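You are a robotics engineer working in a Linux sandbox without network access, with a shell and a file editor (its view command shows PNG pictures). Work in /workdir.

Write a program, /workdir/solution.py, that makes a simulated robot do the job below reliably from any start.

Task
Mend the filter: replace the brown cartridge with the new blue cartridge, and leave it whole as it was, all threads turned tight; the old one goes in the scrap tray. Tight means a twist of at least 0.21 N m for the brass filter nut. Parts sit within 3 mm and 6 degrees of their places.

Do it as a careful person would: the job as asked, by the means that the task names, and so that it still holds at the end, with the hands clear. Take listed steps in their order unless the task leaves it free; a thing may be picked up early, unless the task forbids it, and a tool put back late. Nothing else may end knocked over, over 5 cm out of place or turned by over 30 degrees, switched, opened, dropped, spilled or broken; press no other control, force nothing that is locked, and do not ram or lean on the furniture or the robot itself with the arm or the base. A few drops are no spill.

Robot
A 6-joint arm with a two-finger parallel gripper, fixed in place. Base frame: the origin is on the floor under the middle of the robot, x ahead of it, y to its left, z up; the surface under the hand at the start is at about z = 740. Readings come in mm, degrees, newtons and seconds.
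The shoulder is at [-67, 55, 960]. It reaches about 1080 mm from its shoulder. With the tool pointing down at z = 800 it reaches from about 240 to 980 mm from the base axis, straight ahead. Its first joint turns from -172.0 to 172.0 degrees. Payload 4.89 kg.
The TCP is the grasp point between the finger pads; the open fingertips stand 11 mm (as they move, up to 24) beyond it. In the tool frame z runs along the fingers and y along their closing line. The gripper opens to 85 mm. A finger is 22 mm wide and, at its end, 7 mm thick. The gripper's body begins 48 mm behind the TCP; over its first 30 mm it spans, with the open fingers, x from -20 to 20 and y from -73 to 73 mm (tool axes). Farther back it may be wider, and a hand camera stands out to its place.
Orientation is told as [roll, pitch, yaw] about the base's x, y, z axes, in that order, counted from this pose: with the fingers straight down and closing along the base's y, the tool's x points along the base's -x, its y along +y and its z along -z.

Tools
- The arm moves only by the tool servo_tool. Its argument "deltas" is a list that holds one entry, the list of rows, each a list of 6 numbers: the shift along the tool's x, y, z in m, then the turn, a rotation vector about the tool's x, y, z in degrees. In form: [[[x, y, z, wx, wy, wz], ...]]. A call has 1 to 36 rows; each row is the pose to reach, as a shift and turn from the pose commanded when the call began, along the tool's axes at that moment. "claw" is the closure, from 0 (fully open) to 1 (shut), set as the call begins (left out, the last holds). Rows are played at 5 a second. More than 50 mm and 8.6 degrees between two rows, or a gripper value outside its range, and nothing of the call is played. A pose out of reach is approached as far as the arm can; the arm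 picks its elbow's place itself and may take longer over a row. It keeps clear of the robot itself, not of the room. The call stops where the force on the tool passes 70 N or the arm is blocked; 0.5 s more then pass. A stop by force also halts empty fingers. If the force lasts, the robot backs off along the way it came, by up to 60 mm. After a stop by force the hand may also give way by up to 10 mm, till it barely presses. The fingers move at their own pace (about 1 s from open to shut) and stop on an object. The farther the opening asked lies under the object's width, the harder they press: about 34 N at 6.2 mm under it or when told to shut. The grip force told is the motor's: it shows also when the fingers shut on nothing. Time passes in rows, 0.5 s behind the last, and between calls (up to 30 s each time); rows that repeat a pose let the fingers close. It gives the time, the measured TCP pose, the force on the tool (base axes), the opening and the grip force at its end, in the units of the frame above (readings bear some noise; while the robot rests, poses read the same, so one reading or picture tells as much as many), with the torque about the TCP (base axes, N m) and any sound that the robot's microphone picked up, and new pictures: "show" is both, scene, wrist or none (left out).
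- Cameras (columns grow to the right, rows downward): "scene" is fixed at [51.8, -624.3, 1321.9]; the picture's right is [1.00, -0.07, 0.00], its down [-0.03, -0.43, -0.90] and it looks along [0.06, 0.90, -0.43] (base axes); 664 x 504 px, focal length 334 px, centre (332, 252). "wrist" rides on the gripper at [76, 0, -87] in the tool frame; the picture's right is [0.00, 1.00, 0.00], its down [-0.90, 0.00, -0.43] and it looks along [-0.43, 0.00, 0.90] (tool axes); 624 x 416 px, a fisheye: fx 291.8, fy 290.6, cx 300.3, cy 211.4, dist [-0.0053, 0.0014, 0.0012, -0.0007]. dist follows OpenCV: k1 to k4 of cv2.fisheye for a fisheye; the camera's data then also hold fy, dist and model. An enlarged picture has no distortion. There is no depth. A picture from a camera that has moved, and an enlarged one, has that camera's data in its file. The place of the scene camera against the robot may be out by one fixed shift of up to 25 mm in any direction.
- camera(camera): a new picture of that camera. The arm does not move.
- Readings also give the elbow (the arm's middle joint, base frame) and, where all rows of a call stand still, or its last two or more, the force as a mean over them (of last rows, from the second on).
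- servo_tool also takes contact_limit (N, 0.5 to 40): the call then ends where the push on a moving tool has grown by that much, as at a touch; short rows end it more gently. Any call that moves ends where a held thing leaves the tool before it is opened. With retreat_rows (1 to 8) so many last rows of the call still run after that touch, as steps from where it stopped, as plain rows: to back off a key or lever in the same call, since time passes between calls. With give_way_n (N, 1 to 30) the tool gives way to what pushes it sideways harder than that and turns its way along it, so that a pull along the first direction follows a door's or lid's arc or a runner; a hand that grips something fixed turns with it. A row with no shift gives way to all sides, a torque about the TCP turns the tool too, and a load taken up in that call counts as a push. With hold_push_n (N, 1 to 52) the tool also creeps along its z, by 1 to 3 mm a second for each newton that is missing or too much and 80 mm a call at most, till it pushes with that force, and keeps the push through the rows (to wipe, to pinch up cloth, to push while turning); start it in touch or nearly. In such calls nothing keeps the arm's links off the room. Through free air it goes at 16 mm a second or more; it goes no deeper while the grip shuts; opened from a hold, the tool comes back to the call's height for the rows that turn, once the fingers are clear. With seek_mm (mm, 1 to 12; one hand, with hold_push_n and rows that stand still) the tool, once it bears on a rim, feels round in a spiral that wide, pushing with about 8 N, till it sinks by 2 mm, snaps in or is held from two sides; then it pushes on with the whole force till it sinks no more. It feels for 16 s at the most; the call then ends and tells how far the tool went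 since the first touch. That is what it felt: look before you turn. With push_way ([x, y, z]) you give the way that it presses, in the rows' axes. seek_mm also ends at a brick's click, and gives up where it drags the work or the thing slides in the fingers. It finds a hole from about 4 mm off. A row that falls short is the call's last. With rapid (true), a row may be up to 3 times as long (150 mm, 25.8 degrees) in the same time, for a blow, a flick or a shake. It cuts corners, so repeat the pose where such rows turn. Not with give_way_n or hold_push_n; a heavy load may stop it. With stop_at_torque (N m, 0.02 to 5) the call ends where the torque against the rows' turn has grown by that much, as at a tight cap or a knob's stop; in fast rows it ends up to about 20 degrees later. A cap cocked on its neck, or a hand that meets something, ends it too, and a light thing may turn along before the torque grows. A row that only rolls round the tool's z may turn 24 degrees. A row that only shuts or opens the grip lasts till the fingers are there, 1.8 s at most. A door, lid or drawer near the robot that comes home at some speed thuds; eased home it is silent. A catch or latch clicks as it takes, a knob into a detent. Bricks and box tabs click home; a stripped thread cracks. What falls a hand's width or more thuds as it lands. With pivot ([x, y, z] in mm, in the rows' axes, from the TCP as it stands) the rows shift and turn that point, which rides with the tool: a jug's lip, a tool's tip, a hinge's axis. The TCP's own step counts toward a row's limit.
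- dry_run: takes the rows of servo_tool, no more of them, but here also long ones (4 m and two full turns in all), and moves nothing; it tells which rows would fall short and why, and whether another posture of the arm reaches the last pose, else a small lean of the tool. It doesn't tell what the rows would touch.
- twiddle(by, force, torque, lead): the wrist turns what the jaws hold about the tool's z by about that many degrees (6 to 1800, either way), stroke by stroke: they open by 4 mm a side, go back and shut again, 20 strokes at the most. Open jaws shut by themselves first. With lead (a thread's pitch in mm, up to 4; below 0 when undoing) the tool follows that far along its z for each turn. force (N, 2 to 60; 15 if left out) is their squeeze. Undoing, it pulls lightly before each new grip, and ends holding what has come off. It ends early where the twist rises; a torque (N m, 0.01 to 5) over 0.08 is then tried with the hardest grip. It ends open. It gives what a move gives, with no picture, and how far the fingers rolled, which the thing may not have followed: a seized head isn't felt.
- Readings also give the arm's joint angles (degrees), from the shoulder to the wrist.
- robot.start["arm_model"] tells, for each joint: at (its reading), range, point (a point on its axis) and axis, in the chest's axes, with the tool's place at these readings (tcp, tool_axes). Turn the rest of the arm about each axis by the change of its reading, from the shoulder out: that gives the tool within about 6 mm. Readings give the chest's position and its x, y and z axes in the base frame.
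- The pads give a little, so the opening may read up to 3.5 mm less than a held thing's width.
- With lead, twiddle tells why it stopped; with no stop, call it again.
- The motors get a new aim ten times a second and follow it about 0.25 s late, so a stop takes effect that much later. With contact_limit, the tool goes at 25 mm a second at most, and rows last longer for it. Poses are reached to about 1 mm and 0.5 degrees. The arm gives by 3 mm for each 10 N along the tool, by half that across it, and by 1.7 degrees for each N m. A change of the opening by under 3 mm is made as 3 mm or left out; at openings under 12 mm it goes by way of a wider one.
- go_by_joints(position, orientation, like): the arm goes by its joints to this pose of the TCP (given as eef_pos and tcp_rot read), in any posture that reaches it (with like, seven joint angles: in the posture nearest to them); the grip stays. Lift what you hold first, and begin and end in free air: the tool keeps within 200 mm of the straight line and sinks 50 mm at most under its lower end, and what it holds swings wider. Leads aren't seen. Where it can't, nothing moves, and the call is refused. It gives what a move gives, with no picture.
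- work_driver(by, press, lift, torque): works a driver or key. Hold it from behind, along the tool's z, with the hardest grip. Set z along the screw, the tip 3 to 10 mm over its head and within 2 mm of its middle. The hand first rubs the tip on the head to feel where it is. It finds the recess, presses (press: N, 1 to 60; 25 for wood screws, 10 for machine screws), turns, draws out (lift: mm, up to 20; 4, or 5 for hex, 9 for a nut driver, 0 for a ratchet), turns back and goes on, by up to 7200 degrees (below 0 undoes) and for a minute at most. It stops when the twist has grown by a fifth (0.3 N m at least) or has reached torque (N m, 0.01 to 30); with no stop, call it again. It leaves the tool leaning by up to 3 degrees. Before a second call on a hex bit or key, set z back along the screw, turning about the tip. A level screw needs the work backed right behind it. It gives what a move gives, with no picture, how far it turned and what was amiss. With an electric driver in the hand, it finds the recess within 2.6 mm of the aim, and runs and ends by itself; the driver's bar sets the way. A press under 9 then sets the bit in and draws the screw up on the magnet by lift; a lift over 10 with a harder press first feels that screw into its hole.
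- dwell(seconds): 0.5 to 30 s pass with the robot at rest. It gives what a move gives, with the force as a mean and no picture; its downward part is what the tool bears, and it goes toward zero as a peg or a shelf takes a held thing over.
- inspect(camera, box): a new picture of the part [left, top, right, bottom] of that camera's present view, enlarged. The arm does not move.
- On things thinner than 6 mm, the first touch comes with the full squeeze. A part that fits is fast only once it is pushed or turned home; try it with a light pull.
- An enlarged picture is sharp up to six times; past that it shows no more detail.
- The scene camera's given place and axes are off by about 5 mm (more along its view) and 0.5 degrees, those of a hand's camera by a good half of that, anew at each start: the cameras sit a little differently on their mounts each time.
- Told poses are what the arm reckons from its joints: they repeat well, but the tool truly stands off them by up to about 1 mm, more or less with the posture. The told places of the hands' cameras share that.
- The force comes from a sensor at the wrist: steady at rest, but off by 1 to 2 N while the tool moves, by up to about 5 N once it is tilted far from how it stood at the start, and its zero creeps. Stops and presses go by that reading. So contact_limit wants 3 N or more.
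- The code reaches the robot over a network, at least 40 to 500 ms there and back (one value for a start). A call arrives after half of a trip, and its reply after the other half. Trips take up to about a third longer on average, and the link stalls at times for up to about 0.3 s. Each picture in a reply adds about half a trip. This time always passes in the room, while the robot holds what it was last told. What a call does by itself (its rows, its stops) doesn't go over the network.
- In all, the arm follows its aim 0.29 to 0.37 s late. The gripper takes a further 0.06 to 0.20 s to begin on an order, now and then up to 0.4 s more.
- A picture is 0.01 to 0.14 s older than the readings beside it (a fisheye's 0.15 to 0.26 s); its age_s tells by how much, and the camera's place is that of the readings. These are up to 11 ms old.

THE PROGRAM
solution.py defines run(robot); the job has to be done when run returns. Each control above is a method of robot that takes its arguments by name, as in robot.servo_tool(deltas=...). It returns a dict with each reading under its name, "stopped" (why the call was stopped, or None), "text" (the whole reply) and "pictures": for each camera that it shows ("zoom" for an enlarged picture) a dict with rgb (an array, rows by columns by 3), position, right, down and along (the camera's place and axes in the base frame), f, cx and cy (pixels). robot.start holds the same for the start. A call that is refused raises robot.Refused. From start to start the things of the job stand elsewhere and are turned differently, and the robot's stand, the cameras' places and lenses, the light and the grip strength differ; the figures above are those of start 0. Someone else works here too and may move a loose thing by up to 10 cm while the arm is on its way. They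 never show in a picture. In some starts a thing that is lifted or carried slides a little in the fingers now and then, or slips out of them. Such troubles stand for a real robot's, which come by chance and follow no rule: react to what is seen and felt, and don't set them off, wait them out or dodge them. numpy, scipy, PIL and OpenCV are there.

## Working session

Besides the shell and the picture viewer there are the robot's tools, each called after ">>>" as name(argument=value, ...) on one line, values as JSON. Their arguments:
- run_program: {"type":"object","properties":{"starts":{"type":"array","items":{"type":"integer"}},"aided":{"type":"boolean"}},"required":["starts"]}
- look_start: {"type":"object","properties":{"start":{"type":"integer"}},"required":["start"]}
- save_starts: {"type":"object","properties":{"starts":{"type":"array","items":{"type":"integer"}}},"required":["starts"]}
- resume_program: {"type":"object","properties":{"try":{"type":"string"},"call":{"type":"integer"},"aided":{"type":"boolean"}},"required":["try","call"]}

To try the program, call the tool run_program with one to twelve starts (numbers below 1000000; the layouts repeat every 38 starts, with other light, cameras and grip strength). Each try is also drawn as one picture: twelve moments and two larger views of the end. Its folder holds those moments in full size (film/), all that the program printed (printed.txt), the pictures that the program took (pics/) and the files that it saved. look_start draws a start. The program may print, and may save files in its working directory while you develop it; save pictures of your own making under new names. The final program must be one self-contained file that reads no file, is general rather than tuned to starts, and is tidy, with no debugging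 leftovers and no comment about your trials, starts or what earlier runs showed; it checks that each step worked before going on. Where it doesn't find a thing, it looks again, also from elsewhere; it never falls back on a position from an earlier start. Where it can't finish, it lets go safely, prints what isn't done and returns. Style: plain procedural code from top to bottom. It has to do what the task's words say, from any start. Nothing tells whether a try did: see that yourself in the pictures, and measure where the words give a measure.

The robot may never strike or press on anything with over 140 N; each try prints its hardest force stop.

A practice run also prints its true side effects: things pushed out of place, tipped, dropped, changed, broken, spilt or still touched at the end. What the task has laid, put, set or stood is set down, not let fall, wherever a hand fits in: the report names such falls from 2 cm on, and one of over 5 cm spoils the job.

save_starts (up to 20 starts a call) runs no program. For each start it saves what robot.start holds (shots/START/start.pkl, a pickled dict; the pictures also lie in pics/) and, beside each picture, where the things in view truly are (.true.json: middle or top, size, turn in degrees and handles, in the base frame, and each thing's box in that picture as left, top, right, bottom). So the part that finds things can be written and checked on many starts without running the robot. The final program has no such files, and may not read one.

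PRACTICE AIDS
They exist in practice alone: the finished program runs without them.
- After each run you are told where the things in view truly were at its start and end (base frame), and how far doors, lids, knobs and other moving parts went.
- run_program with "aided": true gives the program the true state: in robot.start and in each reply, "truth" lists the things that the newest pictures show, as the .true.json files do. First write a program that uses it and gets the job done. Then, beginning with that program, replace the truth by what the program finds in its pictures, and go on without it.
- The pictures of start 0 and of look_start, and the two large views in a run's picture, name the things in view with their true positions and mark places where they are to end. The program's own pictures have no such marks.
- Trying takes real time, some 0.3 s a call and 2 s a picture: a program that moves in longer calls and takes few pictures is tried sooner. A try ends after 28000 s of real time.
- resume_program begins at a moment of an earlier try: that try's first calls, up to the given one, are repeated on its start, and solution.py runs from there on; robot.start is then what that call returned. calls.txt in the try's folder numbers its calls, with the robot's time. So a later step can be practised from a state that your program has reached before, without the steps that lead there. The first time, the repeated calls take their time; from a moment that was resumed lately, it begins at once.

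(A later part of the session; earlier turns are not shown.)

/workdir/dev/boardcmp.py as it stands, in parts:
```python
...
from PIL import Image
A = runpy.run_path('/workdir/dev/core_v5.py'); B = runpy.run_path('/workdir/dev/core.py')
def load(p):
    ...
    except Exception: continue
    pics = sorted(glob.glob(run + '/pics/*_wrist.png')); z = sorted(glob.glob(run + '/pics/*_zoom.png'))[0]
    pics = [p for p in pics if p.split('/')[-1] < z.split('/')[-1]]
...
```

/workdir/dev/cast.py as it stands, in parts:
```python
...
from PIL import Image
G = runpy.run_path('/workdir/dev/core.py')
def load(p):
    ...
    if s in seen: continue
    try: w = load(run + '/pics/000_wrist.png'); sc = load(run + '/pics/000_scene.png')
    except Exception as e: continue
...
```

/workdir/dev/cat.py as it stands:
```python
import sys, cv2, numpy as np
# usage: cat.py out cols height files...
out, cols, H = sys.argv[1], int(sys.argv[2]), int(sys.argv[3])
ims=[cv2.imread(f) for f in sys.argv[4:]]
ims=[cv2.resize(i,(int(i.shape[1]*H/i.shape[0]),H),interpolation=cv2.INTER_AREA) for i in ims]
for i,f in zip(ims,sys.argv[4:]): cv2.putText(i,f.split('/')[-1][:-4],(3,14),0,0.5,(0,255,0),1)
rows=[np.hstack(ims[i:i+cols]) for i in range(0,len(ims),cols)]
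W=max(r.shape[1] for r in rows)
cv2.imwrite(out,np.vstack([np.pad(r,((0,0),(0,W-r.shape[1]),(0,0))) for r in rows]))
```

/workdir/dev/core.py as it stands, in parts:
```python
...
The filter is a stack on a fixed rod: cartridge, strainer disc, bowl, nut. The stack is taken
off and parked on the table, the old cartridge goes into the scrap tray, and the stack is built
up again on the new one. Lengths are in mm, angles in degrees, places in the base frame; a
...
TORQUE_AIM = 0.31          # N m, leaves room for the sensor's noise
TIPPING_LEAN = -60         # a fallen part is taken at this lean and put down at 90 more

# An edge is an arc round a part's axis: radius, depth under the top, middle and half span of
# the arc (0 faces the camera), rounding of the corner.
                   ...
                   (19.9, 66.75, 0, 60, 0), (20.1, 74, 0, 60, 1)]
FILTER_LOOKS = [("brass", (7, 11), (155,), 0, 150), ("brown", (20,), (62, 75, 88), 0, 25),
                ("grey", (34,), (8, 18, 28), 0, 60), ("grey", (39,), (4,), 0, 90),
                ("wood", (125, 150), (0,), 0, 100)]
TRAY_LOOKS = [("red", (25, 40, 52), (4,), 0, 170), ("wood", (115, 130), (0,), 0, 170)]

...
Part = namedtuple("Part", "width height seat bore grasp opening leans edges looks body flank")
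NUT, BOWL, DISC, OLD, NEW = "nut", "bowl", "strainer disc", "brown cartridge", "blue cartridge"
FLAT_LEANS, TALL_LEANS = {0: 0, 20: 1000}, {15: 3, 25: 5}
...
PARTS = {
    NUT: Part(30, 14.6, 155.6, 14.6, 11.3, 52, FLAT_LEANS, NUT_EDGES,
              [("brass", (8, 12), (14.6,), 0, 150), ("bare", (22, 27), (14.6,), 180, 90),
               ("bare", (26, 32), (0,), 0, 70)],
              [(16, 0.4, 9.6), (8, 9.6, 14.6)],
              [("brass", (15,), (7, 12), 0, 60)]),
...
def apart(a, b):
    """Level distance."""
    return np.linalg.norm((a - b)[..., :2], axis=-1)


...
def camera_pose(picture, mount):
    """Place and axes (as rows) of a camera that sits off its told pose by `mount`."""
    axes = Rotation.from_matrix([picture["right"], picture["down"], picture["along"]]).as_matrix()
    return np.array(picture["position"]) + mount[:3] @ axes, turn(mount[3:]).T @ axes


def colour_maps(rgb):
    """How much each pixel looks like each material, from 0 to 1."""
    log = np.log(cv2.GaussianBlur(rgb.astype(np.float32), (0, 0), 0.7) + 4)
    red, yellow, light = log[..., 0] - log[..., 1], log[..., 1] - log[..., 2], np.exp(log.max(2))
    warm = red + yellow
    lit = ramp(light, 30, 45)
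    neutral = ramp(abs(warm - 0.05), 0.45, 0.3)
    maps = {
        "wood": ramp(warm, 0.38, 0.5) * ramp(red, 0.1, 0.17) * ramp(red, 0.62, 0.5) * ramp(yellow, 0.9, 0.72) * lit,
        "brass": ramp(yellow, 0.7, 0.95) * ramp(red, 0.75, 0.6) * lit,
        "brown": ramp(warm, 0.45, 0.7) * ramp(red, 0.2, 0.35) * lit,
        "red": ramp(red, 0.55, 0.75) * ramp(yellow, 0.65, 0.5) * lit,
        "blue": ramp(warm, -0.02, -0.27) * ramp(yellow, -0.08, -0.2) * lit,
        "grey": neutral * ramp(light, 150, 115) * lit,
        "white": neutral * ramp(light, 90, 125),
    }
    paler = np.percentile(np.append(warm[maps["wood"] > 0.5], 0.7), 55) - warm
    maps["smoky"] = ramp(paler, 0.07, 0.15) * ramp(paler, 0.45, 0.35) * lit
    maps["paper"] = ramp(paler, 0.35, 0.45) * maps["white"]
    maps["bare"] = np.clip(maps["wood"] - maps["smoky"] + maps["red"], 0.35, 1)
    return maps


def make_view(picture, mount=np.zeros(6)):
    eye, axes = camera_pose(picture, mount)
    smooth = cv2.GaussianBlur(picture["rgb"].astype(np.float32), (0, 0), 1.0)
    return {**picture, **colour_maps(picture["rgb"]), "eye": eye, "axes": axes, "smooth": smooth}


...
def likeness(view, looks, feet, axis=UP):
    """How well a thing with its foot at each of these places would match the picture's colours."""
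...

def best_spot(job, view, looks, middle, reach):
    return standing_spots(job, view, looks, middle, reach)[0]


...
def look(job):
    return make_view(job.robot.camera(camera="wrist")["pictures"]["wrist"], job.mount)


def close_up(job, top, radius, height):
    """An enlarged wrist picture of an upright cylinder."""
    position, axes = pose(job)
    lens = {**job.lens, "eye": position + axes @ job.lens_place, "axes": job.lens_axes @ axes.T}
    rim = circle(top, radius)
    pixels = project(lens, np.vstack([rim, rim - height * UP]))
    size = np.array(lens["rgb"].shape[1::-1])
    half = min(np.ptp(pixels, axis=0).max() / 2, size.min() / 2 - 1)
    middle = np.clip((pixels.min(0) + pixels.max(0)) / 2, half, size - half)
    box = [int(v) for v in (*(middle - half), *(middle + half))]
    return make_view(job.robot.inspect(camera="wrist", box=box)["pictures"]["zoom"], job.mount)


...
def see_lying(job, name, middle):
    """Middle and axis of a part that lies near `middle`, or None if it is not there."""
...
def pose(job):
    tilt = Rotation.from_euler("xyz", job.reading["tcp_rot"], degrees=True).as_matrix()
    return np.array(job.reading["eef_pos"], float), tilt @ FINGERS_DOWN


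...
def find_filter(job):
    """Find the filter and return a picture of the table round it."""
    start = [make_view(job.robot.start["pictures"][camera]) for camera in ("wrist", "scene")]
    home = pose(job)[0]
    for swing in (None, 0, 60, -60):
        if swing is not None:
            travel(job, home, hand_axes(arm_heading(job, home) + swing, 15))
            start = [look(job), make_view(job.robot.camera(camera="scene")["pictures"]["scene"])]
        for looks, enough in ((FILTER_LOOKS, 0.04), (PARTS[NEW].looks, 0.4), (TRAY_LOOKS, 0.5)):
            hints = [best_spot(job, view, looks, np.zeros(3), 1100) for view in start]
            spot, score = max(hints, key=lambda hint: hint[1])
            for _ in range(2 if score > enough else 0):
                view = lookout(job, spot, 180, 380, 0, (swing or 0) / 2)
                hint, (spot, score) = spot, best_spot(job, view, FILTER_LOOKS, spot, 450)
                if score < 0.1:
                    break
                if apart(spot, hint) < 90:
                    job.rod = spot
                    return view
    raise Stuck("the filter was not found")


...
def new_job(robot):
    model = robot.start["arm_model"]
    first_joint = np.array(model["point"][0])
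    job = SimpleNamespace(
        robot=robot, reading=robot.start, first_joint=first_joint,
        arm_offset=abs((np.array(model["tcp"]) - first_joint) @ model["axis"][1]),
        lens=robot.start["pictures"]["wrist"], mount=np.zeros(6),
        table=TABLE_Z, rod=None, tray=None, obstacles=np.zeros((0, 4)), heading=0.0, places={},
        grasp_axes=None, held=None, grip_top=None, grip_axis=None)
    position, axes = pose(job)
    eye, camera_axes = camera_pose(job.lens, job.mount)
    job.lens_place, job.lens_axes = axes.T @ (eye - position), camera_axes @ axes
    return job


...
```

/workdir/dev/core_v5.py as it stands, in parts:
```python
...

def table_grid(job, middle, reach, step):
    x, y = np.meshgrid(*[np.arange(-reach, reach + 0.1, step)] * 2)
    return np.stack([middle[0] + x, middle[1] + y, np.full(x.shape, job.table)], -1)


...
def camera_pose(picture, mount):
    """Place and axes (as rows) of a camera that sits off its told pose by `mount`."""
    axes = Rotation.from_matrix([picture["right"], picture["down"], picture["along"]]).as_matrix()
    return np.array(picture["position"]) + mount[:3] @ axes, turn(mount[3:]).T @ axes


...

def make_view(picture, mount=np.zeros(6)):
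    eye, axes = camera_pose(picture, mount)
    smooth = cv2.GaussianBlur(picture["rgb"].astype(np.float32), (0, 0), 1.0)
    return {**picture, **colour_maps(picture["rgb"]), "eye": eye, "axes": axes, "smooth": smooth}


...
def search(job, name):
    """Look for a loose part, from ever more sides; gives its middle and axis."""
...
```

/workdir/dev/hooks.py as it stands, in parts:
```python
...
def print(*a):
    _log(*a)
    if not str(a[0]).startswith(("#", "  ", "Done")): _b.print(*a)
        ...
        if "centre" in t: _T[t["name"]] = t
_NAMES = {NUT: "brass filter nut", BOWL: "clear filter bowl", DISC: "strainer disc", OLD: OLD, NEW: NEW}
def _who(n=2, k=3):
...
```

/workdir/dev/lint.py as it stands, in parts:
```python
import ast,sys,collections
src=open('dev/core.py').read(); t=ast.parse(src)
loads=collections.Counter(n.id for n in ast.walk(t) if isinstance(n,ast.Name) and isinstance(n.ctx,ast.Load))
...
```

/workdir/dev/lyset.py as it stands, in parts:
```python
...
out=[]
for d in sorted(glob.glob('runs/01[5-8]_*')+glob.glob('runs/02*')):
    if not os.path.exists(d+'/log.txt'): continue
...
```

```bash
cd /workdir && cat > dev/cast2.py <<'EOF'
import sys, json, glob, numpy as np, cv2, runpy, re, pickle
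from types import SimpleNamespace
from PIL import Image
G = runpy.run_path('/workdir/dev/core_v5.py')
def load(p):
    d = json.load(open(p.replace('.png', '.json'))); d['rgb'] = np.array(Image.open(p).convert('RGB')); return d
def wood_of(pic):
    log = np.log(cv2.GaussianBlur(pic['rgb'].astype(np.float32), (0, 0), 1.5)[::3, ::3] + 4).reshape(-1, 3)
    red, yellow = log[:, 0] - log[:, 1], log[:, 1] - log[:, 2]
    ok = (log.max(1) > np.log(45)) & (abs(red - 0.28) < 0.25) & (abs(yellow - 0.4) < 0.28)
    warm = red + yellow
    ok &= warm > np.percentile(warm[ok], 90) - 0.2
    return np.median(red[ok]), np.median(yellow[ok]), ok.mean()
def paper_of(pic):
    s = cv2.GaussianBlur(pic['rgb'].astype(np.float32), (0, 0), 0.7)
    log = np.log(s + 4); red, yellow = log[..., 0] - log[..., 1], log[..., 1] - log[..., 2]
    v = G['make_view'](pic); 
    grid = G['table_grid'](SimpleNamespace(table=740.), ROD, 300, 3).reshape(-1, 3)
    c = G['sample'](v, 'smooth', grid); l = np.log(c + 4); w = l[:, 0] - l[:, 2]
    ok = (w < np.percentile(w[c.max(1) > 60], 70) - 0.4) & (c.max(1) > 130) & (c.max(1) < 250)
    if ok.sum() < 200: return np.nan, np.nan
    return np.median(l[ok, 0] - l[ok, 1]), np.median(l[ok, 1] - l[ok, 2])
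rows = {}
for run in sorted(glob.glob('runs/01[3-9]*') + glob.glob('runs/02*')):
    s = int(re.search(r'(\d+)$', run).group(1))
    if s in rows: continue
    pics = sorted(glob.glob(run + '/pics/*_wrist.png'))
    if len(pics) < 2 or not pics[0].endswith('000_wrist.png'): continue
    w0, w1, sc = load(pics[0]), load(pics[1]), load(run + '/pics/000_scene.png')
    ROD = np.array(w1['position']); ROD[:2] *= 1 + 280 / np.hypot(*ROD[:2]); ROD[2] = 740
    rows[s] = [*wood_of(w0), *wood_of(w1), *paper_of(w1), *wood_of(sc)]
A = np.array(list(rows.values())); S = np.array(list(rows)); good = ~np.isnan(A).any(1); print(len(A), good.sum()); A, S = A[good], S[good]
np.set_printoptions(precision=3, suppress=True, linewidth=200)
print('cols: start r y share | lookout r y share | paper r y | scene r y share')
for n, f in (('mean', np.mean), ('std', np.std), ('min', np.min), ('max', np.max)): print(n, f(A, axis=0))
for name, k in (('start', 0), ('lookout', 3)):
    d = A[:, 6:8] - A[:, k:k + 2]; print('paper -', name, 'wood: mean', d.mean(0), 'std', d.std(0), 'range', d.min(0), d.max(0))
d = A[:, 0:2] - A[:, 3:5]; print('start - lookout', d.mean(0), d.std(0), d.min(0), d.max(0))
print(A[S == 60233])
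EOF
python3 dev/cast2.py
```

```text
155 155
cols: start r y share | lookout r y share | paper r y | scene r y share
mean [0.298 0.405 0.384 0.296 0.402 0.469 0.047 0.097 0.302 0.414 0.149]
std [0.036 0.039 0.052 0.037 0.039 0.03  0.034 0.034 0.033 0.039 0.058]
min [ 0.149  0.302  0.23   0.144  0.308  0.296 -0.098  0.017  0.183  0.312  0.066]
max [0.381 0.537 0.506 0.378 0.527 0.524 0.13  0.211 0.4   0.494 0.326]
paper - start wood: mean [-0.251 -0.308] std [0.007 0.01 ] range [-0.28  -0.344] [-0.233 -0.282]
paper - lookout wood: mean [-0.248 -0.305] std [0.007 0.01 ] range [-0.282 -0.348] [-0.229 -0.285]
start - lookout [0.002 0.003] [0.004 0.006] [-0.028 -0.039] [0.011 0.016]
[[ 0.149  0.346  0.413  0.144  0.341  0.47  -0.098  0.047  0.278  0.441  0.151]]
```

```bash
cd /workdir && cat > dev/cast3.py <<'EOF'
import sys, json, glob, numpy as np, cv2, runpy, re, pickle
from types import SimpleNamespace
from PIL import Image
G = runpy.run_path('/workdir/dev/core_v5.py')
def load(p):
    d = json.load(open(p.replace('.png', '.json'))); d['rgb'] = np.array(Image.open(p).convert('RGB')); return d
def wood_of(pic):
    log = np.log(cv2.GaussianBlur(pic['rgb'].astype(np.float32), (0, 0), 1.5)[::3, ::3] + 4).reshape(-1, 3)
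    red, yellow = log[:, 0] - log[:, 1], log[:, 1] - log[:, 2]
    ok = (log.max(1) > np.log(45)) & (abs(red - 0.28) < 0.25) & (abs(yellow - 0.4) < 0.28)
    warm = red + yellow
    ok &= warm > np.percentile(warm[ok], 90) - 0.2
    return np.median(red[ok]), np.median(yellow[ok]), np.median(log[ok, 1])
rows = {}
for run in sorted(glob.glob('runs/01[3-9]*') + glob.glob('runs/02*')):
    s = int(re.search(r'(\d+)$', run).group(1))
    if s in rows: continue
    pics = sorted(glob.glob(run + '/pics/*_wrist.png')); zs = sorted(glob.glob(run + '/pics/*_zoom.png'))
    if len(pics) < 3 or len(zs) < 3 or not pics[0].endswith('000_wrist.png'): continue
    w0, w1, w2, z = load(pics[0]), load(pics[1]), load(pics[2]), load(zs[0])
    c = np.log(w1['rgb'].reshape(-1, 3).astype(float) + 4); n = c[abs(c[:, 0] - c[:, 2] - 0.14) < 0.2]
    zc = np.log(z['rgb'].reshape(-1, 3).astype(float) + 4); zn = zc[abs(zc[:, 0] - zc[:, 2] - 0.1) < 0.25]
    rows[s] = [*wood_of(w0), *wood_of(w1), *wood_of(w2), np.percentile(n[:, 1], 97), *np.median(zn - zn[:, 1:2], 0)[[0, 2]], np.median(zn[:, 1])]
A = np.array(list(rows.values())); S = np.array(list(rows))
np.set_printoptions(precision=3, suppress=True, linewidth=200)
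print('start r y g | lookout r y g | later r y g | paper g | zoom-neutral r b g')
for n, f in (('mean', np.mean), ('std', np.std), ('min', np.min), ('max', np.max)): print(n, f(A, axis=0))
print('corr with start r', np.corrcoef(A.T)[0]); print('corr with start g', np.corrcoef(A.T)[2]); print('corr with lookout g', np.corrcoef(A.T)[5])
print('std paper g - start g', np.std(A[:, 9] - A[:, 2]), 'paper - lookout', np.std(A[:, 9] - A[:, 5]), 'zoom g - start g', np.std(A[:, 12] - A[:, 2]), 'zoom r - start r', np.std(A[:, 10] - A[:, 0]))
EOF
python3 dev/cast3.py
```

```text
start r y g | lookout r y g | later r y g | paper g | zoom-neutral r b g
mean [ 0.299  0.405  4.74   0.297  0.402  4.757  0.298  0.404  4.746  5.442  0.019 -0.072  4.463]
std [0.034 0.039 0.129 0.035 0.038 0.132 0.034 0.038 0.126 0.096 0.036 0.037 0.129]
min [ 0.214  0.302  4.287  0.211  0.308  4.333  0.212  0.304  4.361  5.142 -0.085 -0.196  4.159]
max [0.381 0.537 5.169 0.378 0.527 5.101 0.379 0.528 5.16  5.557 0.116 0.014 4.82 ]
corr with start r [ 1.     0.66  -0.208  0.993  0.656 -0.247  0.988  0.648 -0.091 -0.269  0.944 -0.626 -0.193]
corr with start g [-0.208 -0.09   1.    -0.176 -0.054  0.855 -0.168 -0.055  0.801  0.77  -0.059  0.085  0.797]
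corr with lookout g [-0.247 -0.131  0.855 -0.254 -0.14   1.    -0.229 -0.124  0.825  0.919 -0.106  0.102  0.723]
std paper g - start g 0.0822700120393559 paper - lookout 0.05768523553559765 zoom g - start g 0.08212382122302453 zoom r - start r 0.011796699303457522
```

```bash
cd /workdir && cp dev/core.py dev/core_v6.py && python3 - <<'EOF'
s = open('dev/core.py').read()
s = s.replace('''TIPPING_LEAN = -60         # a fallen part is taken at this lean and put down at 90 more
''', '''TIPPING_LEAN = -60         # a fallen part is taken at this lean and put down at 90 more
WOOD_COLOUR = np.array([150.0, 110.0, 72.0])  # the table top in plain light
''')
s = s.replace('''def colour_maps(rgb):
    """How much each pixel looks like each material, from 0 to 1."""
    log = np.log(cv2.GaussianBlur(rgb.astype(np.float32), (0, 0), 0.7) + 4)
''', '''def colour_gains(picture):
    """Factors for a camera's channels that undo its cast, judged by the table's wood."""
    pixels = cv2.GaussianBlur(picture["rgb"].astype(np.float32), (0, 0), 1.5).reshape(-1, 3)
    off = np.log(np.vstack([pixels + 1, WOOD_COLOUR + 1]) / (WOOD_COLOUR + 1))
    wood = off[(np.ptp(off, axis=1) < 0.45) & (abs(off[:, 1]) < 1)]
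    warm = wood[:, 0] - wood[:, 2]
    return np.exp(-np.median(wood[warm > np.percentile(warm, 85) - 0.2], axis=0))


def colour_maps(rgb):
    """How much each pixel looks like each material, from 0 to 1."""
    log = np.log(cv2.GaussianBlur(rgb, (0, 0), 0.7) + 4)
''')
s = s.replace('''def make_view(picture, mount=np.zeros(6)):
    eye, axes = camera_pose(picture, mount)
    smooth = cv2.GaussianBlur(picture["rgb"].astype(np.float32), (0, 0), 1.0)
    return {**picture, **colour_maps(picture["rgb"]), "eye": eye, "axes": axes, "smooth": smooth}
''', '''def make_view(picture, gains, mount=np.zeros(6)):
    eye, axes = camera_pose(picture, mount)
    rgb = (picture["rgb"] * gains).astype(np.float32)
    return {**picture, **colour_maps(rgb), "eye": eye, "axes": axes, "smooth": cv2.GaussianBlur(rgb, (0, 0), 1.0)}
''')
s = s.replace('''["pictures"]["wrist"], job.mount)''', '''["pictures"]["wrist"], job.gains, job.mount)''')
s = s.replace('''["pictures"]["zoom"], job.mount)''', '''["pictures"]["zoom"], job.gains, job.mount)''')
s = s.replace('''    start = [make_view(job.robot.start["pictures"][camera]) for camera in ("wrist", "scene")]
    home = pose(job)[0]
''', '''    pictures = job.robot.start["pictures"]
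    home = pose(job)[0]
''')
s = s.replace('''            start = [look(job), make_view(job.robot.camera(camera="scene")["pictures"]["scene"])]
        for looks''', '''            pictures = {camera: job.robot.camera(camera=camera)["pictures"][camera] for camera in pictures}
        job.gains = colour_gains(pictures["wrist"])
        overviews = [make_view(picture, colour_gains(picture)) for picture in pictures.values()]
        for looks''')
s = s.replace("for view in start]", "for view in overviews]")
s = s.replace('''lens=robot.start["pictures"]["wrist"], mount=np.zeros(6),''', '''lens=robot.start["pictures"]["wrist"], mount=np.zeros(6), gains=np.ones(3),''')
open('dev/core.py', 'w').write(s)
EOF
python3 dev/lint.py; python3 -c "
import pickle; d=pickle.load(open('shots/0/start.pkl','rb')); print(list(d['pictures']))"; ls shots/0/pics; head -c 700 shots/0/pics/*scene.true.json
cat > dev/castreg.py <<'EOF'
import sys, json, glob, numpy as np, cv2, runpy, re
from types import SimpleNamespace
from multiprocessing import Pool
from PIL import Image
cv2.setNumThreads(1)
A = runpy.run_path('/workdir/dev/core_v6.py'); B = runpy.run_path('/workdir/dev/core.py')
def load(p):
    d = json.load(open(p.replace('.png', '.json'))); d['rgb'] = np.array(Image.open(p).convert('RGB')); return d
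def truth(s):
    T = {}
    for f in glob.glob(f'shots/{s % 38}/pics/*.true.json'):
        d = json.load(open(f)); d = d if isinstance(d, list) else d.get('things', d)
        for t in d:
            if 'centre' in t or 'top' in t: T[t['name']] = np.array(t.get('centre', t.get('top')))
    return T
job = SimpleNamespace(table=740.0, first_joint=np.zeros(3))
def one(arg):
    run, cast = arg
    s = int(re.search(r'(\d+)$', run).group(1)); T = truth(s)
    rod = T.get('brown cartridge', T.get('clear filter bowl'))
    pics = sorted(glob.glob(run + '/pics/*_wrist.png')); zs = sorted(glob.glob(run + '/pics/*_zoom.png'))
    pics = [p for p in pics if not zs or p.split('/')[-1] < zs[0].split('/')[-1]]
    w0, sc, w1 = load(pics[0]), load(run + '/pics/000_scene.png'), load(pics[2 if s == 60233 else -1])
    if cast:
        rng = np.random.default_rng(s)
        for group in ((w0, w1), (sc,)):
            g = np.exp(rng.normal(0, [0.05, 0.05, 0.05]) + rng.normal(0, 0.15))
            for p in group: p['rgb'] = (p['rgb'] * g).clip(0, 255).astype(np.uint8)
    out = []
    for G in (A, B):
        mv = (lambda p, ref: G['make_view'](p)) if G is A else (lambda p, ref: G['make_view'](p, G['colour_gains'](ref)))
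        row = []
        for v in (mv(w0, w0), mv(sc, sc), mv(w1, w0)):
            for looks, at in ((G['FILTER_LOOKS'], rod), (G['PARTS'][G['NEW']].looks, T.get('blue cartridge')), (G['TRAY_LOOKS'], T.get('scrap', T.get('scrap tray')))):
                if at is None: row.append(np.nan); continue
                spot, score = G['best_spot'](job, v, looks, rod, 450)
                row.append(score if G['apart'](spot, at) < 70 else -score)
        out.append(row)
    return s, out
runs = {}
for run in sorted(glob.glob('runs/01[3-9]*') + glob.glob('runs/02*')):
    if glob.glob(run + '/pics/000_wrist.png') and len(glob.glob(run + '/pics/*_wrist.png')) > 2: runs[int(re.search(r'(\d+)$', run).group(1))] = run
np.set_printoptions(precision=2, suppress=True, linewidth=200)
for cast in (0, 1):
    with Pool(8) as p: R = p.map(one, [(r, cast) for r in runs.values()])
    S = np.array([r[0] for r in R]); X = np.array([r[1] for r in R])
    print('cast', cast, len(S), ' cols: start wrist f b t | scene f b t | lookout f b t')
    for k, n in enumerate(('old', 'new')):
        print(n, 'p2 ', np.nanpercentile(X[:, k], 2, axis=0), '\n    p10', np.nanpercentile(X[:, k], 10, axis=0), '\n    p50', np.nanmedian(X[:, k], 0), '\n    wrong>thr', (X[:, k] < -np.array([.04, .4, .5] * 2 + [.1, .3, .4])).sum(0), 'lookout filter<0.1:', S[X[:, k, 6] < 0.1])
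    print(X[S == 60233][0])
EOF
python3 dev/castreg.py
```

```text
['scene', 'wrist']
000_scene.json
000_scene.png
000_scene.true.json
000_wrist.json
000_wrist.png
000_wrist.true.json
{"time_s": 0.0, "things": [{"name": "blue cartridge", "centre": [715.0, 522.0, 777.0], "size": [42.0, 42.0, 75.0], "yaw": 101.0, "tilt": 0, "foot_top_z": [740.0, 815.0], "box": [466, 237, 481, 259]}, {"name": "strainer disc", "centre": [590.0, 590.0, 867.0], "size": [44.0, 44.0, 16.0], "yaw": -45.0, "tilt": 0, "foot_top_z": [859.0, 875.0], "box": [434, 220, 445, 225]}, {"name": "clear filter bowl", "centre": [590.0, 590.0, 828.0], "size": [58.0, 57.0, 105.0], "yaw": -45.0, "tilt": 0, "foot_top_z": [776.0, 881.0], "box": [429, 215, 448, 244]}, {"name": "brass filter nut", "centre": [590.0, 590.0, 888.0], "size": [32.0, 30.0, 15.0], "yaw": -45.0, "tilt": 0, "foot_top_z": [881.0, 896.0], "box":cast 0 155  cols: start wrist f b t | scene f b t | lookout f b t
old p2  [-0.   -0.04  0.   -0.   -0.12 -0.89  0.13  0.39  0.7 ] 
    p10 [-0.    0.07  0.54 -0.    0.63  0.83  0.36  0.53  0.74] 
    p50 [0.23 0.82 0.92 0.02 0.87 0.9  0.5  0.79 0.93] 
    wrong>thr [0 0 0 1 1 6 0 0 0] lookout filter<0.1: [   37 60233]
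new p2  [-0.   -0.04  0.   -0.01 -0.13 -0.88  0.28  0.37  0.7 ] 
    p10 [-0.    0.02  0.54 -0.    0.64  0.83  0.38  0.47  0.74] 
    p50 [0.24 0.82 0.92 0.02 0.88 0.89 0.51 0.79 0.93] 
    wrong>thr [0 0 0 1 2 6 0 0 0] lookout filter<0.1: []
[[ 0.01  0.78  0.81 -0.    0.88  0.86  0.01  0.25  0.73]
 [ 0.26  0.85  0.96 -0.    0.91  0.87  0.3   0.23  0.97]]
cast 1 155  cols: start wrist f b t | scene f b t | lookout f b t
old p2  [-0.   -0.04 -0.01 -0.01 -0.04 -0.84  0.07  0.25  0.66] 
    p10 [-0.    0.02  0.55 -0.    0.57  0.77  0.23  0.45  0.73] 
    p50 [0.2  0.81 0.88 0.02 0.85 0.89 0.45 0.77 0.92] 
    wrong>thr [0 0 0 1 1 5 0 0 0] lookout filter<0.1: [ 35  52 119 141]
new p2  [-0.   -0.04  0.   -0.01 -0.13 -0.88  0.28  0.37  0.7 ] 
    p10 [-0.    0.03  0.55 -0.    0.65  0.83  0.39  0.47  0.74] 
    p50 [0.25 0.83 0.92 0.02 0.88 0.89 0.51 0.79 0.93] 
    wrong>thr [0 0 0 1 2 6 0 0 0] lookout filter<0.1: []
[[ 0.14  0.86  0.95 -0.    0.87  0.73  0.19  0.29  0.96]
 [ 0.26  0.85  0.96 -0.    0.91  0.86  0.3   0.24  0.97]]
```

```bash
cd /workdir && cat dev/lytest.py; cat dev/colstats.py; sed -n 1,40p dev/lyset.py; ls runs/027_start148/pics/*.png | tail -14 | tr '\n' ' '; python3 dev/cat.py dev/v.png 3 330 $(ls runs/027_start148/pics/*.png | tail -12 | head -6)
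```

```text
import sys; sys.path.insert(0,'dev')
from colstats import *
import core as c
from types import SimpleNamespace
S=pickle.load(open('/tmp/ly.pkl','rb'))
ff=c.fit_fallen
def one(o):
    v=c.make_view(load(o['pic']),o['mount']); c.close_up=lambda *a:v
    job=SimpleNamespace(table=o['rod'][2],first_joint=np.zeros(3),arm_offset=130.,rod=o['rod']); F=[]
    def f(*a):
        r=ff(*a); F.append(r[2]); return r
    c.fit_fallen=f
    r=c.see_lying(job,o['name'],o['spot']); return r,max(F)
if __name__=='__main__':
    S=[o for o in S if len(sys.argv)<2 or o['name'] in sys.argv[1:]]
    with Pool(2) as P: R=P.map(one,S)
    for name in PARTS:
        pos=[(o,r) for o,r in zip(S,R) if o['name']==name and apart(o['true'],o['spot'])<25 and 60<o['tilt']<120]
        neg=[(o,r) for o,r in zip(S,R) if o['name']==name and not(apart(o['true'],o['spot'])<25 and 60<o['tilt']<120)]
        if not pos: continue
        print(name,'pos',len(pos),'missed',sum(r[0] is None for o,r in pos),'found',np.sort([r[1] for o,r in pos])[:10].round(2),'err',np.sort([apart(r[0][0],o['true']) for o,r in pos if r[0]])[::-1][:6].round(1))
        print('   neg',len(neg),'accepted',[(o['pic'][5:],o['tilt'],round(r[1],2)) for o,r in neg if r[0] is not None],'found',np.sort([r[1] for o,r in neg])[::-1][:8].round(2))
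        print('   low',[o['pic'][5:] for o,r in sorted(pos,key=lambda x:x[1][1])[:5]])
import sys,json,re,glob,os,numpy as np,collections,pickle
sys.path.insert(0,'dev')
from core import *
from PIL import Image
from multiprocessing import Pool
def load(p):
    d=json.load(open(p+'.json')); d['rgb']=np.array(Image.open(p+'.png').convert('RGB')); return d
NM={'brass fil':NUT,'clear fil':BOWL,'strainer ':DISC,'brown car':OLD,'blue cart':NEW}
def vec(s): return np.array([float(x) for x in s.replace(',',' ').split()])
def one(d):
    out=[]; mount=None; n=None
    if not os.path.exists(d+'/log.txt'): return out
    pics=sorted((f[:-4] for f in glob.glob(d+'/pics/*.png') if '/000_' not in f),key=lambda f:int(os.path.basename(f).split('_')[0])); n=-1
    if len(pics)!=len(re.findall(r'#\d+ pic',open(d+'/log.txt').read())): return out
    for l in open(d+'/log.txt'):
        m=re.search(r'CAL mount \[(.*?)\]',l)
        if m: mount=vec(m[1])
        m=re.match(r'#(\d+) pic',l)
        if m: n+=1
        m=re.search(r'FIT (\S+) top \[(.*?)\].*found (\S+).*true (.{9}) \[(.*?)\] tilt (\S+)',l)
        if m and 'see_standing' in m[1] and mount is not None and m[4] in NM:
            name=NM[m[4]]; top=vec(m[2]); c=vec(m[5]); part=PARTS[name]
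            p=pics[n]
            if not os.path.exists(p+'.png') or np.linalg.norm(c+part.height/2*UP-top)>4 or float(m[3])<0.66: continue
            v=make_view(load(p),mount)
            sc={}
            for o,pp in PARTS.items():
                own=[q for q in pp.looks if q[0] not in ("wood","bare","white")]
                sc[o]=float(likeness(v,own,(top-pp.height*UP)[None])[0])
            out.append((name,float(m[3]),sc,p,m[1]))
    return out
if __name__=='__main__':
    ds=sorted(d for d in glob.glob('runs/01[0-8]_*'))
    with Pool(2) as P: R=sum(P.map(one,ds),[])
    pickle.dump(R,open('/tmp/col.pkl','wb'))
    for name in PARTS:
        r=sorted([x for x in R if x[0]==name],key=lambda x:x[2][name])
        a=np.array([x[2][name] for x in r]); f=np.array([x[1] for x in r])
        print(name,len(a),'colour pct',np.percentile(a,[0,1,5,25,50]).round(2),'found pct',np.percentile(f,[0,1,5,25,50]).round(2))
        print('   others max',{o:round(max(x[2][o] for x in r),2) for o in PARTS if o!=name})
        for x in r[:4]: print('   ',round(x[2][name],2),x[1],x[3],x[4])
import sys; sys.path.insert(0,'dev')
from colstats import *
out=[]
for d in sorted(glob.glob('runs/01[5-8]_*')+glob.glob('runs/02*')):
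    if not os.path.exists(d+'/log.txt'): continue
    txt=open(d+'/log.txt').read()
    pics=sorted((f[:-4] for f in glob.glob(d+'/pics/*.png') if '/000_' not in f),key=lambda f:int(os.path.basename(f).split('_')[0])); n=-1
    m=re.search(r'CAL mount \[(.*?)\] rod \[(.*?)\]',txt)
    if not m or len(pics)!=len(re.findall(r'#\d+ pic',txt)): continue
    mount,rod=vec(m[1]),vec(m[2]); cur=None
    for l in txt.split('\n'):
        m=re.search(r'GUESS (.*?) \[(.*?)\] (\w+)',l)
        if m: cur=dict(name=m[1],spot=vec(m[2]),mount=mount,rod=rod) if m[3]=='False' else None
        if re.match(r'#\d+ pic',l):
            n+=1
            if 'see_lying' in l and cur: cur['pic']=pics[n]
        m=re.search(r'GUESSED.* true \[(.*?)\] (\S+) (\S+)',l)
        if m and cur and 'pic' in cur:
            cur.update(true=vec(m[1]),tilt=float(m[2]),yaw=float(m[3])); out.append(cur); cur=None
pickle.dump(out,open('/tmp/ly.pkl','wb'))
c=collections.Counter((o['name'],bool(apart(o['true'],o['spot'])<25 and 60<o['tilt']<120)) for o in out); print(c)
runs/027_start148/pics/219_zoom.png runs/027_start148/pics/220_zoom.png runs/027_start148/pics/223_zoom.png runs/027_start148/pics/227_zoom.png runs/027_start148/pics/235_wrist.png runs/027_start148/pics/239_wrist.png runs/027_start148/pics/243_wrist.png runs/027_start148/pics/247_wrist.png runs/027_start148/pics/251_wrist.png runs/027_start148/pics/256_wrist.png runs/027_start148/pics/260_wrist.png runs/027_start148/pics/265_wrist.png runs/027_start148/pics/269_wrist.png runs/027_start148/pics/278_wrist.png 
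```

View /workdir/dev/v.png

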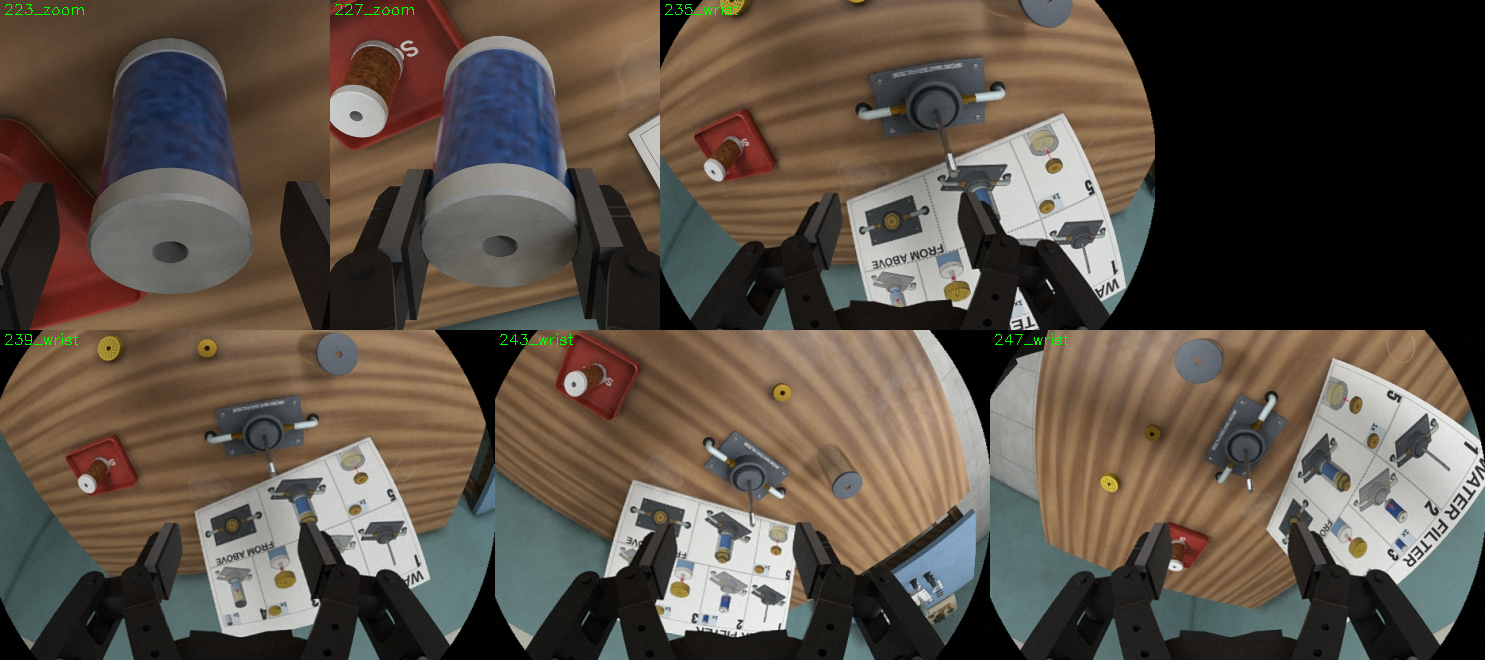

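```bash
cd /workdir && cat > dev/gainreg.py <<'EOF'
import sys; sys.path.insert(0, 'dev')
import core as new, core_v6 as old, pickle, numpy as np, json, re, glob, os, cv2
from PIL import Image
from types import SimpleNamespace
from multiprocessing import Pool
cv2.setNumThreads(1)
def load(p):
    d = json.load(open(p + '.json')); d['rgb'] = np.array(Image.open(p + '.png').convert('RGB')); return d
_G = {}
def views(p, mount):
    d = os.path.dirname(p)
    if d not in _G: _G[d] = new.colour_gains(load(d + '/000_wrist'))
    pic = load(p); return old.make_view(pic, mount), new.make_view(pic, _G[d], mount)
def lying(o):
    out = []
    for c, v in zip((old, new), views(o['pic'], o['mount'])):
        c.close_up = lambda *a: v
        job = SimpleNamespace(table=o['rod'][2], first_joint=np.zeros(3), arm_offset=130., rod=o['rod'])
        out.append(c.see_lying(job, o['name'], o['spot']))
    return out
NM = {'brass fil': new.NUT, 'clear fil': new.BOWL, 'strainer ': new.DISC, 'brown car': new.OLD, 'blue cart': new.NEW}
def vec(s): return np.array([float(x) for x in s.replace(',', ' ').split()])
def standing(d):
    out = []; mount = None
    if not os.path.exists(d + '/log.txt'): return out
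    pics = sorted((f[:-4] for f in glob.glob(d + '/pics/*.png') if '/000_' not in f), key=lambda f: int(os.path.basename(f).split('_')[0])); n = -1
    if len(pics) != len(re.findall(r'#\d+ pic', open(d + '/log.txt').read())): return out
    for l in open(d + '/log.txt'):
        m = re.search(r'CAL mount \[(.*?)\]', l)
        if m: mount = vec(m[1])
        if re.match(r'#(\d+) pic', l): n += 1
        m = re.search(r'FIT (\S+) top \[(.*?)\].*found (\S+).*true (.{9}) \[(.*?)\] tilt (\S+)', l)
        if m and 'see_standing' in m[1] and mount is not None and m[4] in NM:
            name = NM[m[4]]; top = vec(m[2]); c = vec(m[5]); part = new.PARTS[name]
            if np.linalg.norm(c + part.height / 2 * new.UP - top) > 4 or float(m[3]) < 0.66: continue
            own = [q for q in part.looks if q[0] not in ("wood", "bare", "white")]
            out.append((name, [float(new.likeness(v, own, (top - part.height * new.UP)[None])[0]) for v in views(pics[n], mount)], pics[n]))
    return out
if __name__ == '__main__':
    with Pool(os.cpu_count()) as P: R = sum(P.map(standing, sorted(glob.glob('runs/01[4-8]_*') + glob.glob('runs/02[0-3]_*'))), [])
    for name in new.PARTS:
        a = np.array([x[1] for x in R if x[0] == name]); print(name, len(a), 'old', np.percentile(a[:, 0], [0, 1, 5, 50]).round(2), 'new', np.percentile(a[:, 1], [0, 1, 5, 50]).round(2), min((x for x in R if x[0] == name), key=lambda x: x[1][1])[2])
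    S = pickle.load(open('/tmp/ly.pkl', 'rb'))
    with Pool(os.cpu_count()) as P: R = P.map(lying, S)
    for name in new.PARTS:
        real = lambda o: new.apart(o['true'], o['spot']) < 25 and 60 < o['tilt'] < 120
        pos = [r for o, r in zip(S, R) if o['name'] == name and real(o)]; neg = [r for o, r in zip(S, R) if o['name'] == name and not real(o)]
        print(name, 'lying', len(pos), 'missed old/new', [sum(r[k] is None for r in pos) for k in (0, 1)], 'not lying', len(neg), 'accepted old/new', [sum(r[k] is not None for r in neg) for k in (0, 1)])
EOF
cp dev/core.py /tmp/core_new.py; python3 dev/lyset.py; time python3 dev/gainreg.py
```

```text
Counter({('nut', False): 61, ('bowl', True): 51, ('nut', True): 45, ('blue cartridge', True): 24, ('strainer disc', False): 20, ('brown cartridge', True): 13, ('strainer disc', True): 8, ('bowl', False): 2, ('brown cartridge', False): 1})
nut 713 old [0.79 0.99 1.   1.  ] new [0.78 0.99 1.   1.  ] runs/020_start70/pics/401_zoom
bowl 524 old [0.   0.95 0.99 1.  ] new [0.   0.95 0.99 1.  ] runs/016_start17/pics/544_zoom
strainer disc 496 old [0.91 0.95 1.   1.  ] new [0.92 0.96 1.   1.  ] runs/017_start48/pics/260_zoom
brown cartridge 222 old [0.43 0.64 0.74 1.  ] new [0.57 0.75 0.81 1.  ] runs/017_start42/pics/183_zoom
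blue cartridge 298 old [0.44 0.57 0.76 0.96] new [0.46 0.67 0.78 0.96] runs/017_start42/pics/219_zoom
nut lying 45 missed old/new [3, 3] not lying 61 accepted old/new [3, 2]
bowl lying 51 missed old/new [0, 0] not lying 2 accepted old/new [0, 0]
strainer disc lying 8 missed old/new [0, 0] not lying 20 accepted old/new [2, 2]
brown cartridge lying 13 missed old/new [0, 0] not lying 1 accepted old/new [0, 0]
blue cartridge lying 24 missed old/new [0, 0] not lying 0 accepted old/new [0, 0]
real	2m38.611s
user	4m27.982s
sys	0m33.180s
```

>>> save_starts(starts=[1001,7002,13003,19004,25005,31006,37007,43008,49009,55010,61011,67012,73013,79014,85015,91016,97017,103018,109019,115020])

```text
shots/1001: start.pkl, pics/000_scene.true.json, pics/000_wrist.true.json
shots/7002: start.pkl, pics/000_scene.true.json, pics/000_wrist.true.json
shots/13003: start.pkl, pics/000_scene.true.json, pics/000_wrist.true.json
shots/19004: start.pkl, pics/000_scene.true.json, pics/000_wrist.true.json
shots/25005: start.pkl, pics/000_scene.true.json, pics/000_wrist.true.json
shots/31006: start.pkl, pics/000_scene.true.json, pics/000_wrist.true.json
shots/37007: start.pkl, pics/000_scene.true.json, pics/000_wrist.true.json
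shots/43008: start.pkl, pics/000_scene.true.json, pics/000_wrist.true.json
shots/49009: start.pkl, pics/000_scene.true.json, pics/000_wrist.true.json
shots/55010: start.pkl, pics/000_scene.true.json, pics/000_wrist.true.json
shots/61011: start.pkl, pics/000_scene.true.json, pics/000_wrist.true.json
shots/67012: start.pkl, pics/000_scene.true.json, pics/000_wrist.true.json
shots/73013: start.pkl, pics/000_scene.true.json, pics/000_wrist.true.json
shots/79014: start.pkl, pics/000_scene.true.json, pics/000_wrist.true.json
shots/85015: start.pkl, pics/000_scene.true.json, pics/000_wrist.true.json
shots/91016: start.pkl, pics/000_scene.true.json, pics/000_wrist.true.json
shots/97017: start.pkl, pics/000_scene.true.json, pics/000_wrist.true.json
shots/103018: start.pkl, pics/000_scene.true.json, pics/000_wrist.true.json
shots/109019: start.pkl, pics/000_scene.true.json, pics/000_wrist.true.json
shots/115020: start.pkl, pics/000_scene.true.json, pics/000_wrist.true.json
```

>>> save_starts(starts=[201001,207002,213003,219004,225005,231006,237007,243008,249009,255010,261011,267012,273013,279014,285015,291016,297017,303018,309019,315020])

```text
shots/201001: start.pkl, pics/000_scene.true.json, pics/000_wrist.true.json
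shots/207002: start.pkl, pics/000_scene.true.json, pics/000_wrist.true.json
shots/213003: start.pkl, pics/000_scene.true.json, pics/000_wrist.true.json
shots/219004: start.pkl, pics/000_scene.true.json, pics/000_wrist.true.json
shots/225005: start.pkl, pics/000_scene.true.json, pics/000_wrist.true.json
shots/231006: start.pkl, pics/000_scene.true.json, pics/000_wrist.true.json
shots/237007: start.pkl, pics/000_scene.true.json, pics/000_wrist.true.json
shots/243008: start.pkl, pics/000_scene.true.json, pics/000_wrist.true.json
shots/249009: start.pkl, pics/000_scene.true.json, pics/000_wrist.true.json
shots/255010: start.pkl, pics/000_scene.true.json, pics/000_wrist.true.json
shots/261011: start.pkl, pics/000_scene.true.json, pics/000_wrist.true.json
shots/267012: start.pkl, pics/000_scene.true.json, pics/000_wrist.true.json
shots/273013: start.pkl, pics/000_scene.true.json, pics/000_wrist.true.json
shots/279014: start.pkl, pics/000_scene.true.json, pics/000_wrist.true.json
shots/285015: start.pkl, pics/000_scene.true.json, pics/000_wrist.true.json
shots/291016: start.pkl, pics/000_scene.true.json, pics/000_wrist.true.json
shots/297017: start.pkl, pics/000_scene.true.json, pics/000_wrist.true.json
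shots/303018: start.pkl, pics/000_scene.true.json, pics/000_wrist.true.json
shots/309019: start.pkl, pics/000_scene.true.json, pics/000_wrist.true.json
shots/315020: start.pkl, pics/000_scene.true.json, pics/000_wrist.true.json
```

>>> save_starts(starts=[401001,407002,413003,419004,425005,431006,437007,443008,449009,455010,461011,467012,473013,479014,485015,491016,497017,503018,509019,515020])

```text
shots/401001: start.pkl, pics/000_scene.true.json, pics/000_wrist.true.json
shots/407002: start.pkl, pics/000_scene.true.json, pics/000_wrist.true.json
shots/413003: start.pkl, pics/000_scene.true.json, pics/000_wrist.true.json
shots/419004: start.pkl, pics/000_scene.true.json, pics/000_wrist.true.json
shots/425005: start.pkl, pics/000_scene.true.json, pics/000_wrist.true.json
shots/431006: start.pkl, pics/000_scene.true.json, pics/000_wrist.true.json
shots/437007: start.pkl, pics/000_scene.true.json, pics/000_wrist.true.json
shots/443008: start.pkl, pics/000_scene.true.json, pics/000_wrist.true.json
shots/449009: start.pkl, pics/000_scene.true.json, pics/000_wrist.true.json
shots/455010: start.pkl, pics/000_scene.true.json, pics/000_wrist.true.json
shots/461011: start.pkl, pics/000_scene.true.json, pics/000_wrist.true.json
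shots/467012: start.pkl, pics/000_scene.true.json, pics/000_wrist.true.json
shots/473013: start.pkl, pics/000_scene.true.json, pics/000_wrist.true.json
shots/479014: start.pkl, pics/000_scene.true.json, pics/000_wrist.true.json
shots/485015: start.pkl, pics/000_scene.true.json, pics/000_wrist.true.json
shots/491016: start.pkl, pics/000_scene.true.json, pics/000_wrist.true.json
shots/497017: start.pkl, pics/000_scene.true.json, pics/000_wrist.true.json
shots/503018: start.pkl, pics/000_scene.true.json, pics/000_wrist.true.json
shots/509019: start.pkl, pics/000_scene.true.json, pics/000_wrist.true.json
shots/515020: start.pkl, pics/000_scene.true.json, pics/000_wrist.true.json
```

>>> save_starts(starts=[601001,607002,613003,619004,625005,631006,637007,643008,649009,655010,661011,667012,673013,679014,685015,691016,697017,703018,709019,715020])

```text
shots/601001: start.pkl, pics/000_scene.true.json, pics/000_wrist.true.json
shots/607002: start.pkl, pics/000_scene.true.json, pics/000_wrist.true.json
shots/613003: start.pkl, pics/000_scene.true.json, pics/000_wrist.true.json
shots/619004: start.pkl, pics/000_scene.true.json, pics/000_wrist.true.json
shots/625005: start.pkl, pics/000_scene.true.json, pics/000_wrist.true.json
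shots/631006: start.pkl, pics/000_scene.true.json, pics/000_wrist.true.json
shots/637007: start.pkl, pics/000_scene.true.json, pics/000_wrist.true.json
shots/643008: start.pkl, pics/000_scene.true.json, pics/000_wrist.true.json
shots/649009: start.pkl, pics/000_scene.true.json, pics/000_wrist.true.json
shots/655010: start.pkl, pics/000_scene.true.json, pics/000_wrist.true.json
shots/661011: start.pkl, pics/000_scene.true.json, pics/000_wrist.true.json
shots/667012: start.pkl, pics/000_scene.true.json, pics/000_wrist.true.json
shots/673013: start.pkl, pics/000_scene.true.json, pics/000_wrist.true.json
shots/679014: start.pkl, pics/000_scene.true.json, pics/000_wrist.true.json
shots/685015: start.pkl, pics/000_scene.true.json, pics/000_wrist.true.json
shots/691016: start.pkl, pics/000_scene.true.json, pics/000_wrist.true.json
shots/697017: start.pkl, pics/000_scene.true.json, pics/000_wrist.true.json
shots/703018: start.pkl, pics/000_scene.true.json, pics/000_wrist.true.json
shots/709019: start.pkl, pics/000_scene.true.json, pics/000_wrist.true.json
shots/715020: start.pkl, pics/000_scene.true.json, pics/000_wrist.true.json
```

>>> save_starts(starts=[801001,807002,813003,819004,825005,831006,837007,843008,849009,855010,861011,867012,873013,879014,885015,891016,897017,903018,909019,915020])

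```text
shots/801001: start.pkl, pics/000_scene.true.json, pics/000_wrist.true.json
shots/807002: start.pkl, pics/000_scene.true.json, pics/000_wrist.true.json
shots/813003: start.pkl, pics/000_scene.true.json, pics/000_wrist.true.json
shots/819004: start.pkl, pics/000_scene.true.json, pics/000_wrist.true.json
shots/825005: start.pkl, pics/000_scene.true.json, pics/000_wrist.true.json
shots/831006: start.pkl, pics/000_scene.true.json, pics/000_wrist.true.json
shots/837007: start.pkl, pics/000_scene.true.json, pics/000_wrist.true.json
shots/843008: start.pkl, pics/000_scene.true.json, pics/000_wrist.true.json
shots/849009: start.pkl, pics/000_scene.true.json, pics/000_wrist.true.json
shots/855010: start.pkl, pics/000_scene.true.json, pics/000_wrist.true.json
shots/861011: start.pkl, pics/000_scene.true.json, pics/000_wrist.true.json
shots/867012: start.pkl, pics/000_scene.true.json, pics/000_wrist.true.json
shots/873013: start.pkl, pics/000_scene.true.json, pics/000_wrist.true.json
shots/879014: start.pkl, pics/000_scene.true.json, pics/000_wrist.true.json
shots/885015: start.pkl, pics/000_scene.true.json, pics/000_wrist.true.json
shots/891016: start.pkl, pics/000_scene.true.json, pics/000_wrist.true.json
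shots/897017: start.pkl, pics/000_scene.true.json, pics/000_wrist.true.json
shots/903018: start.pkl, pics/000_scene.true.json, pics/000_wrist.true.json
shots/909019: start.pkl, pics/000_scene.true.json, pics/000_wrist.true.json
shots/915020: start.pkl, pics/000_scene.true.json, pics/000_wrist.true.json
```

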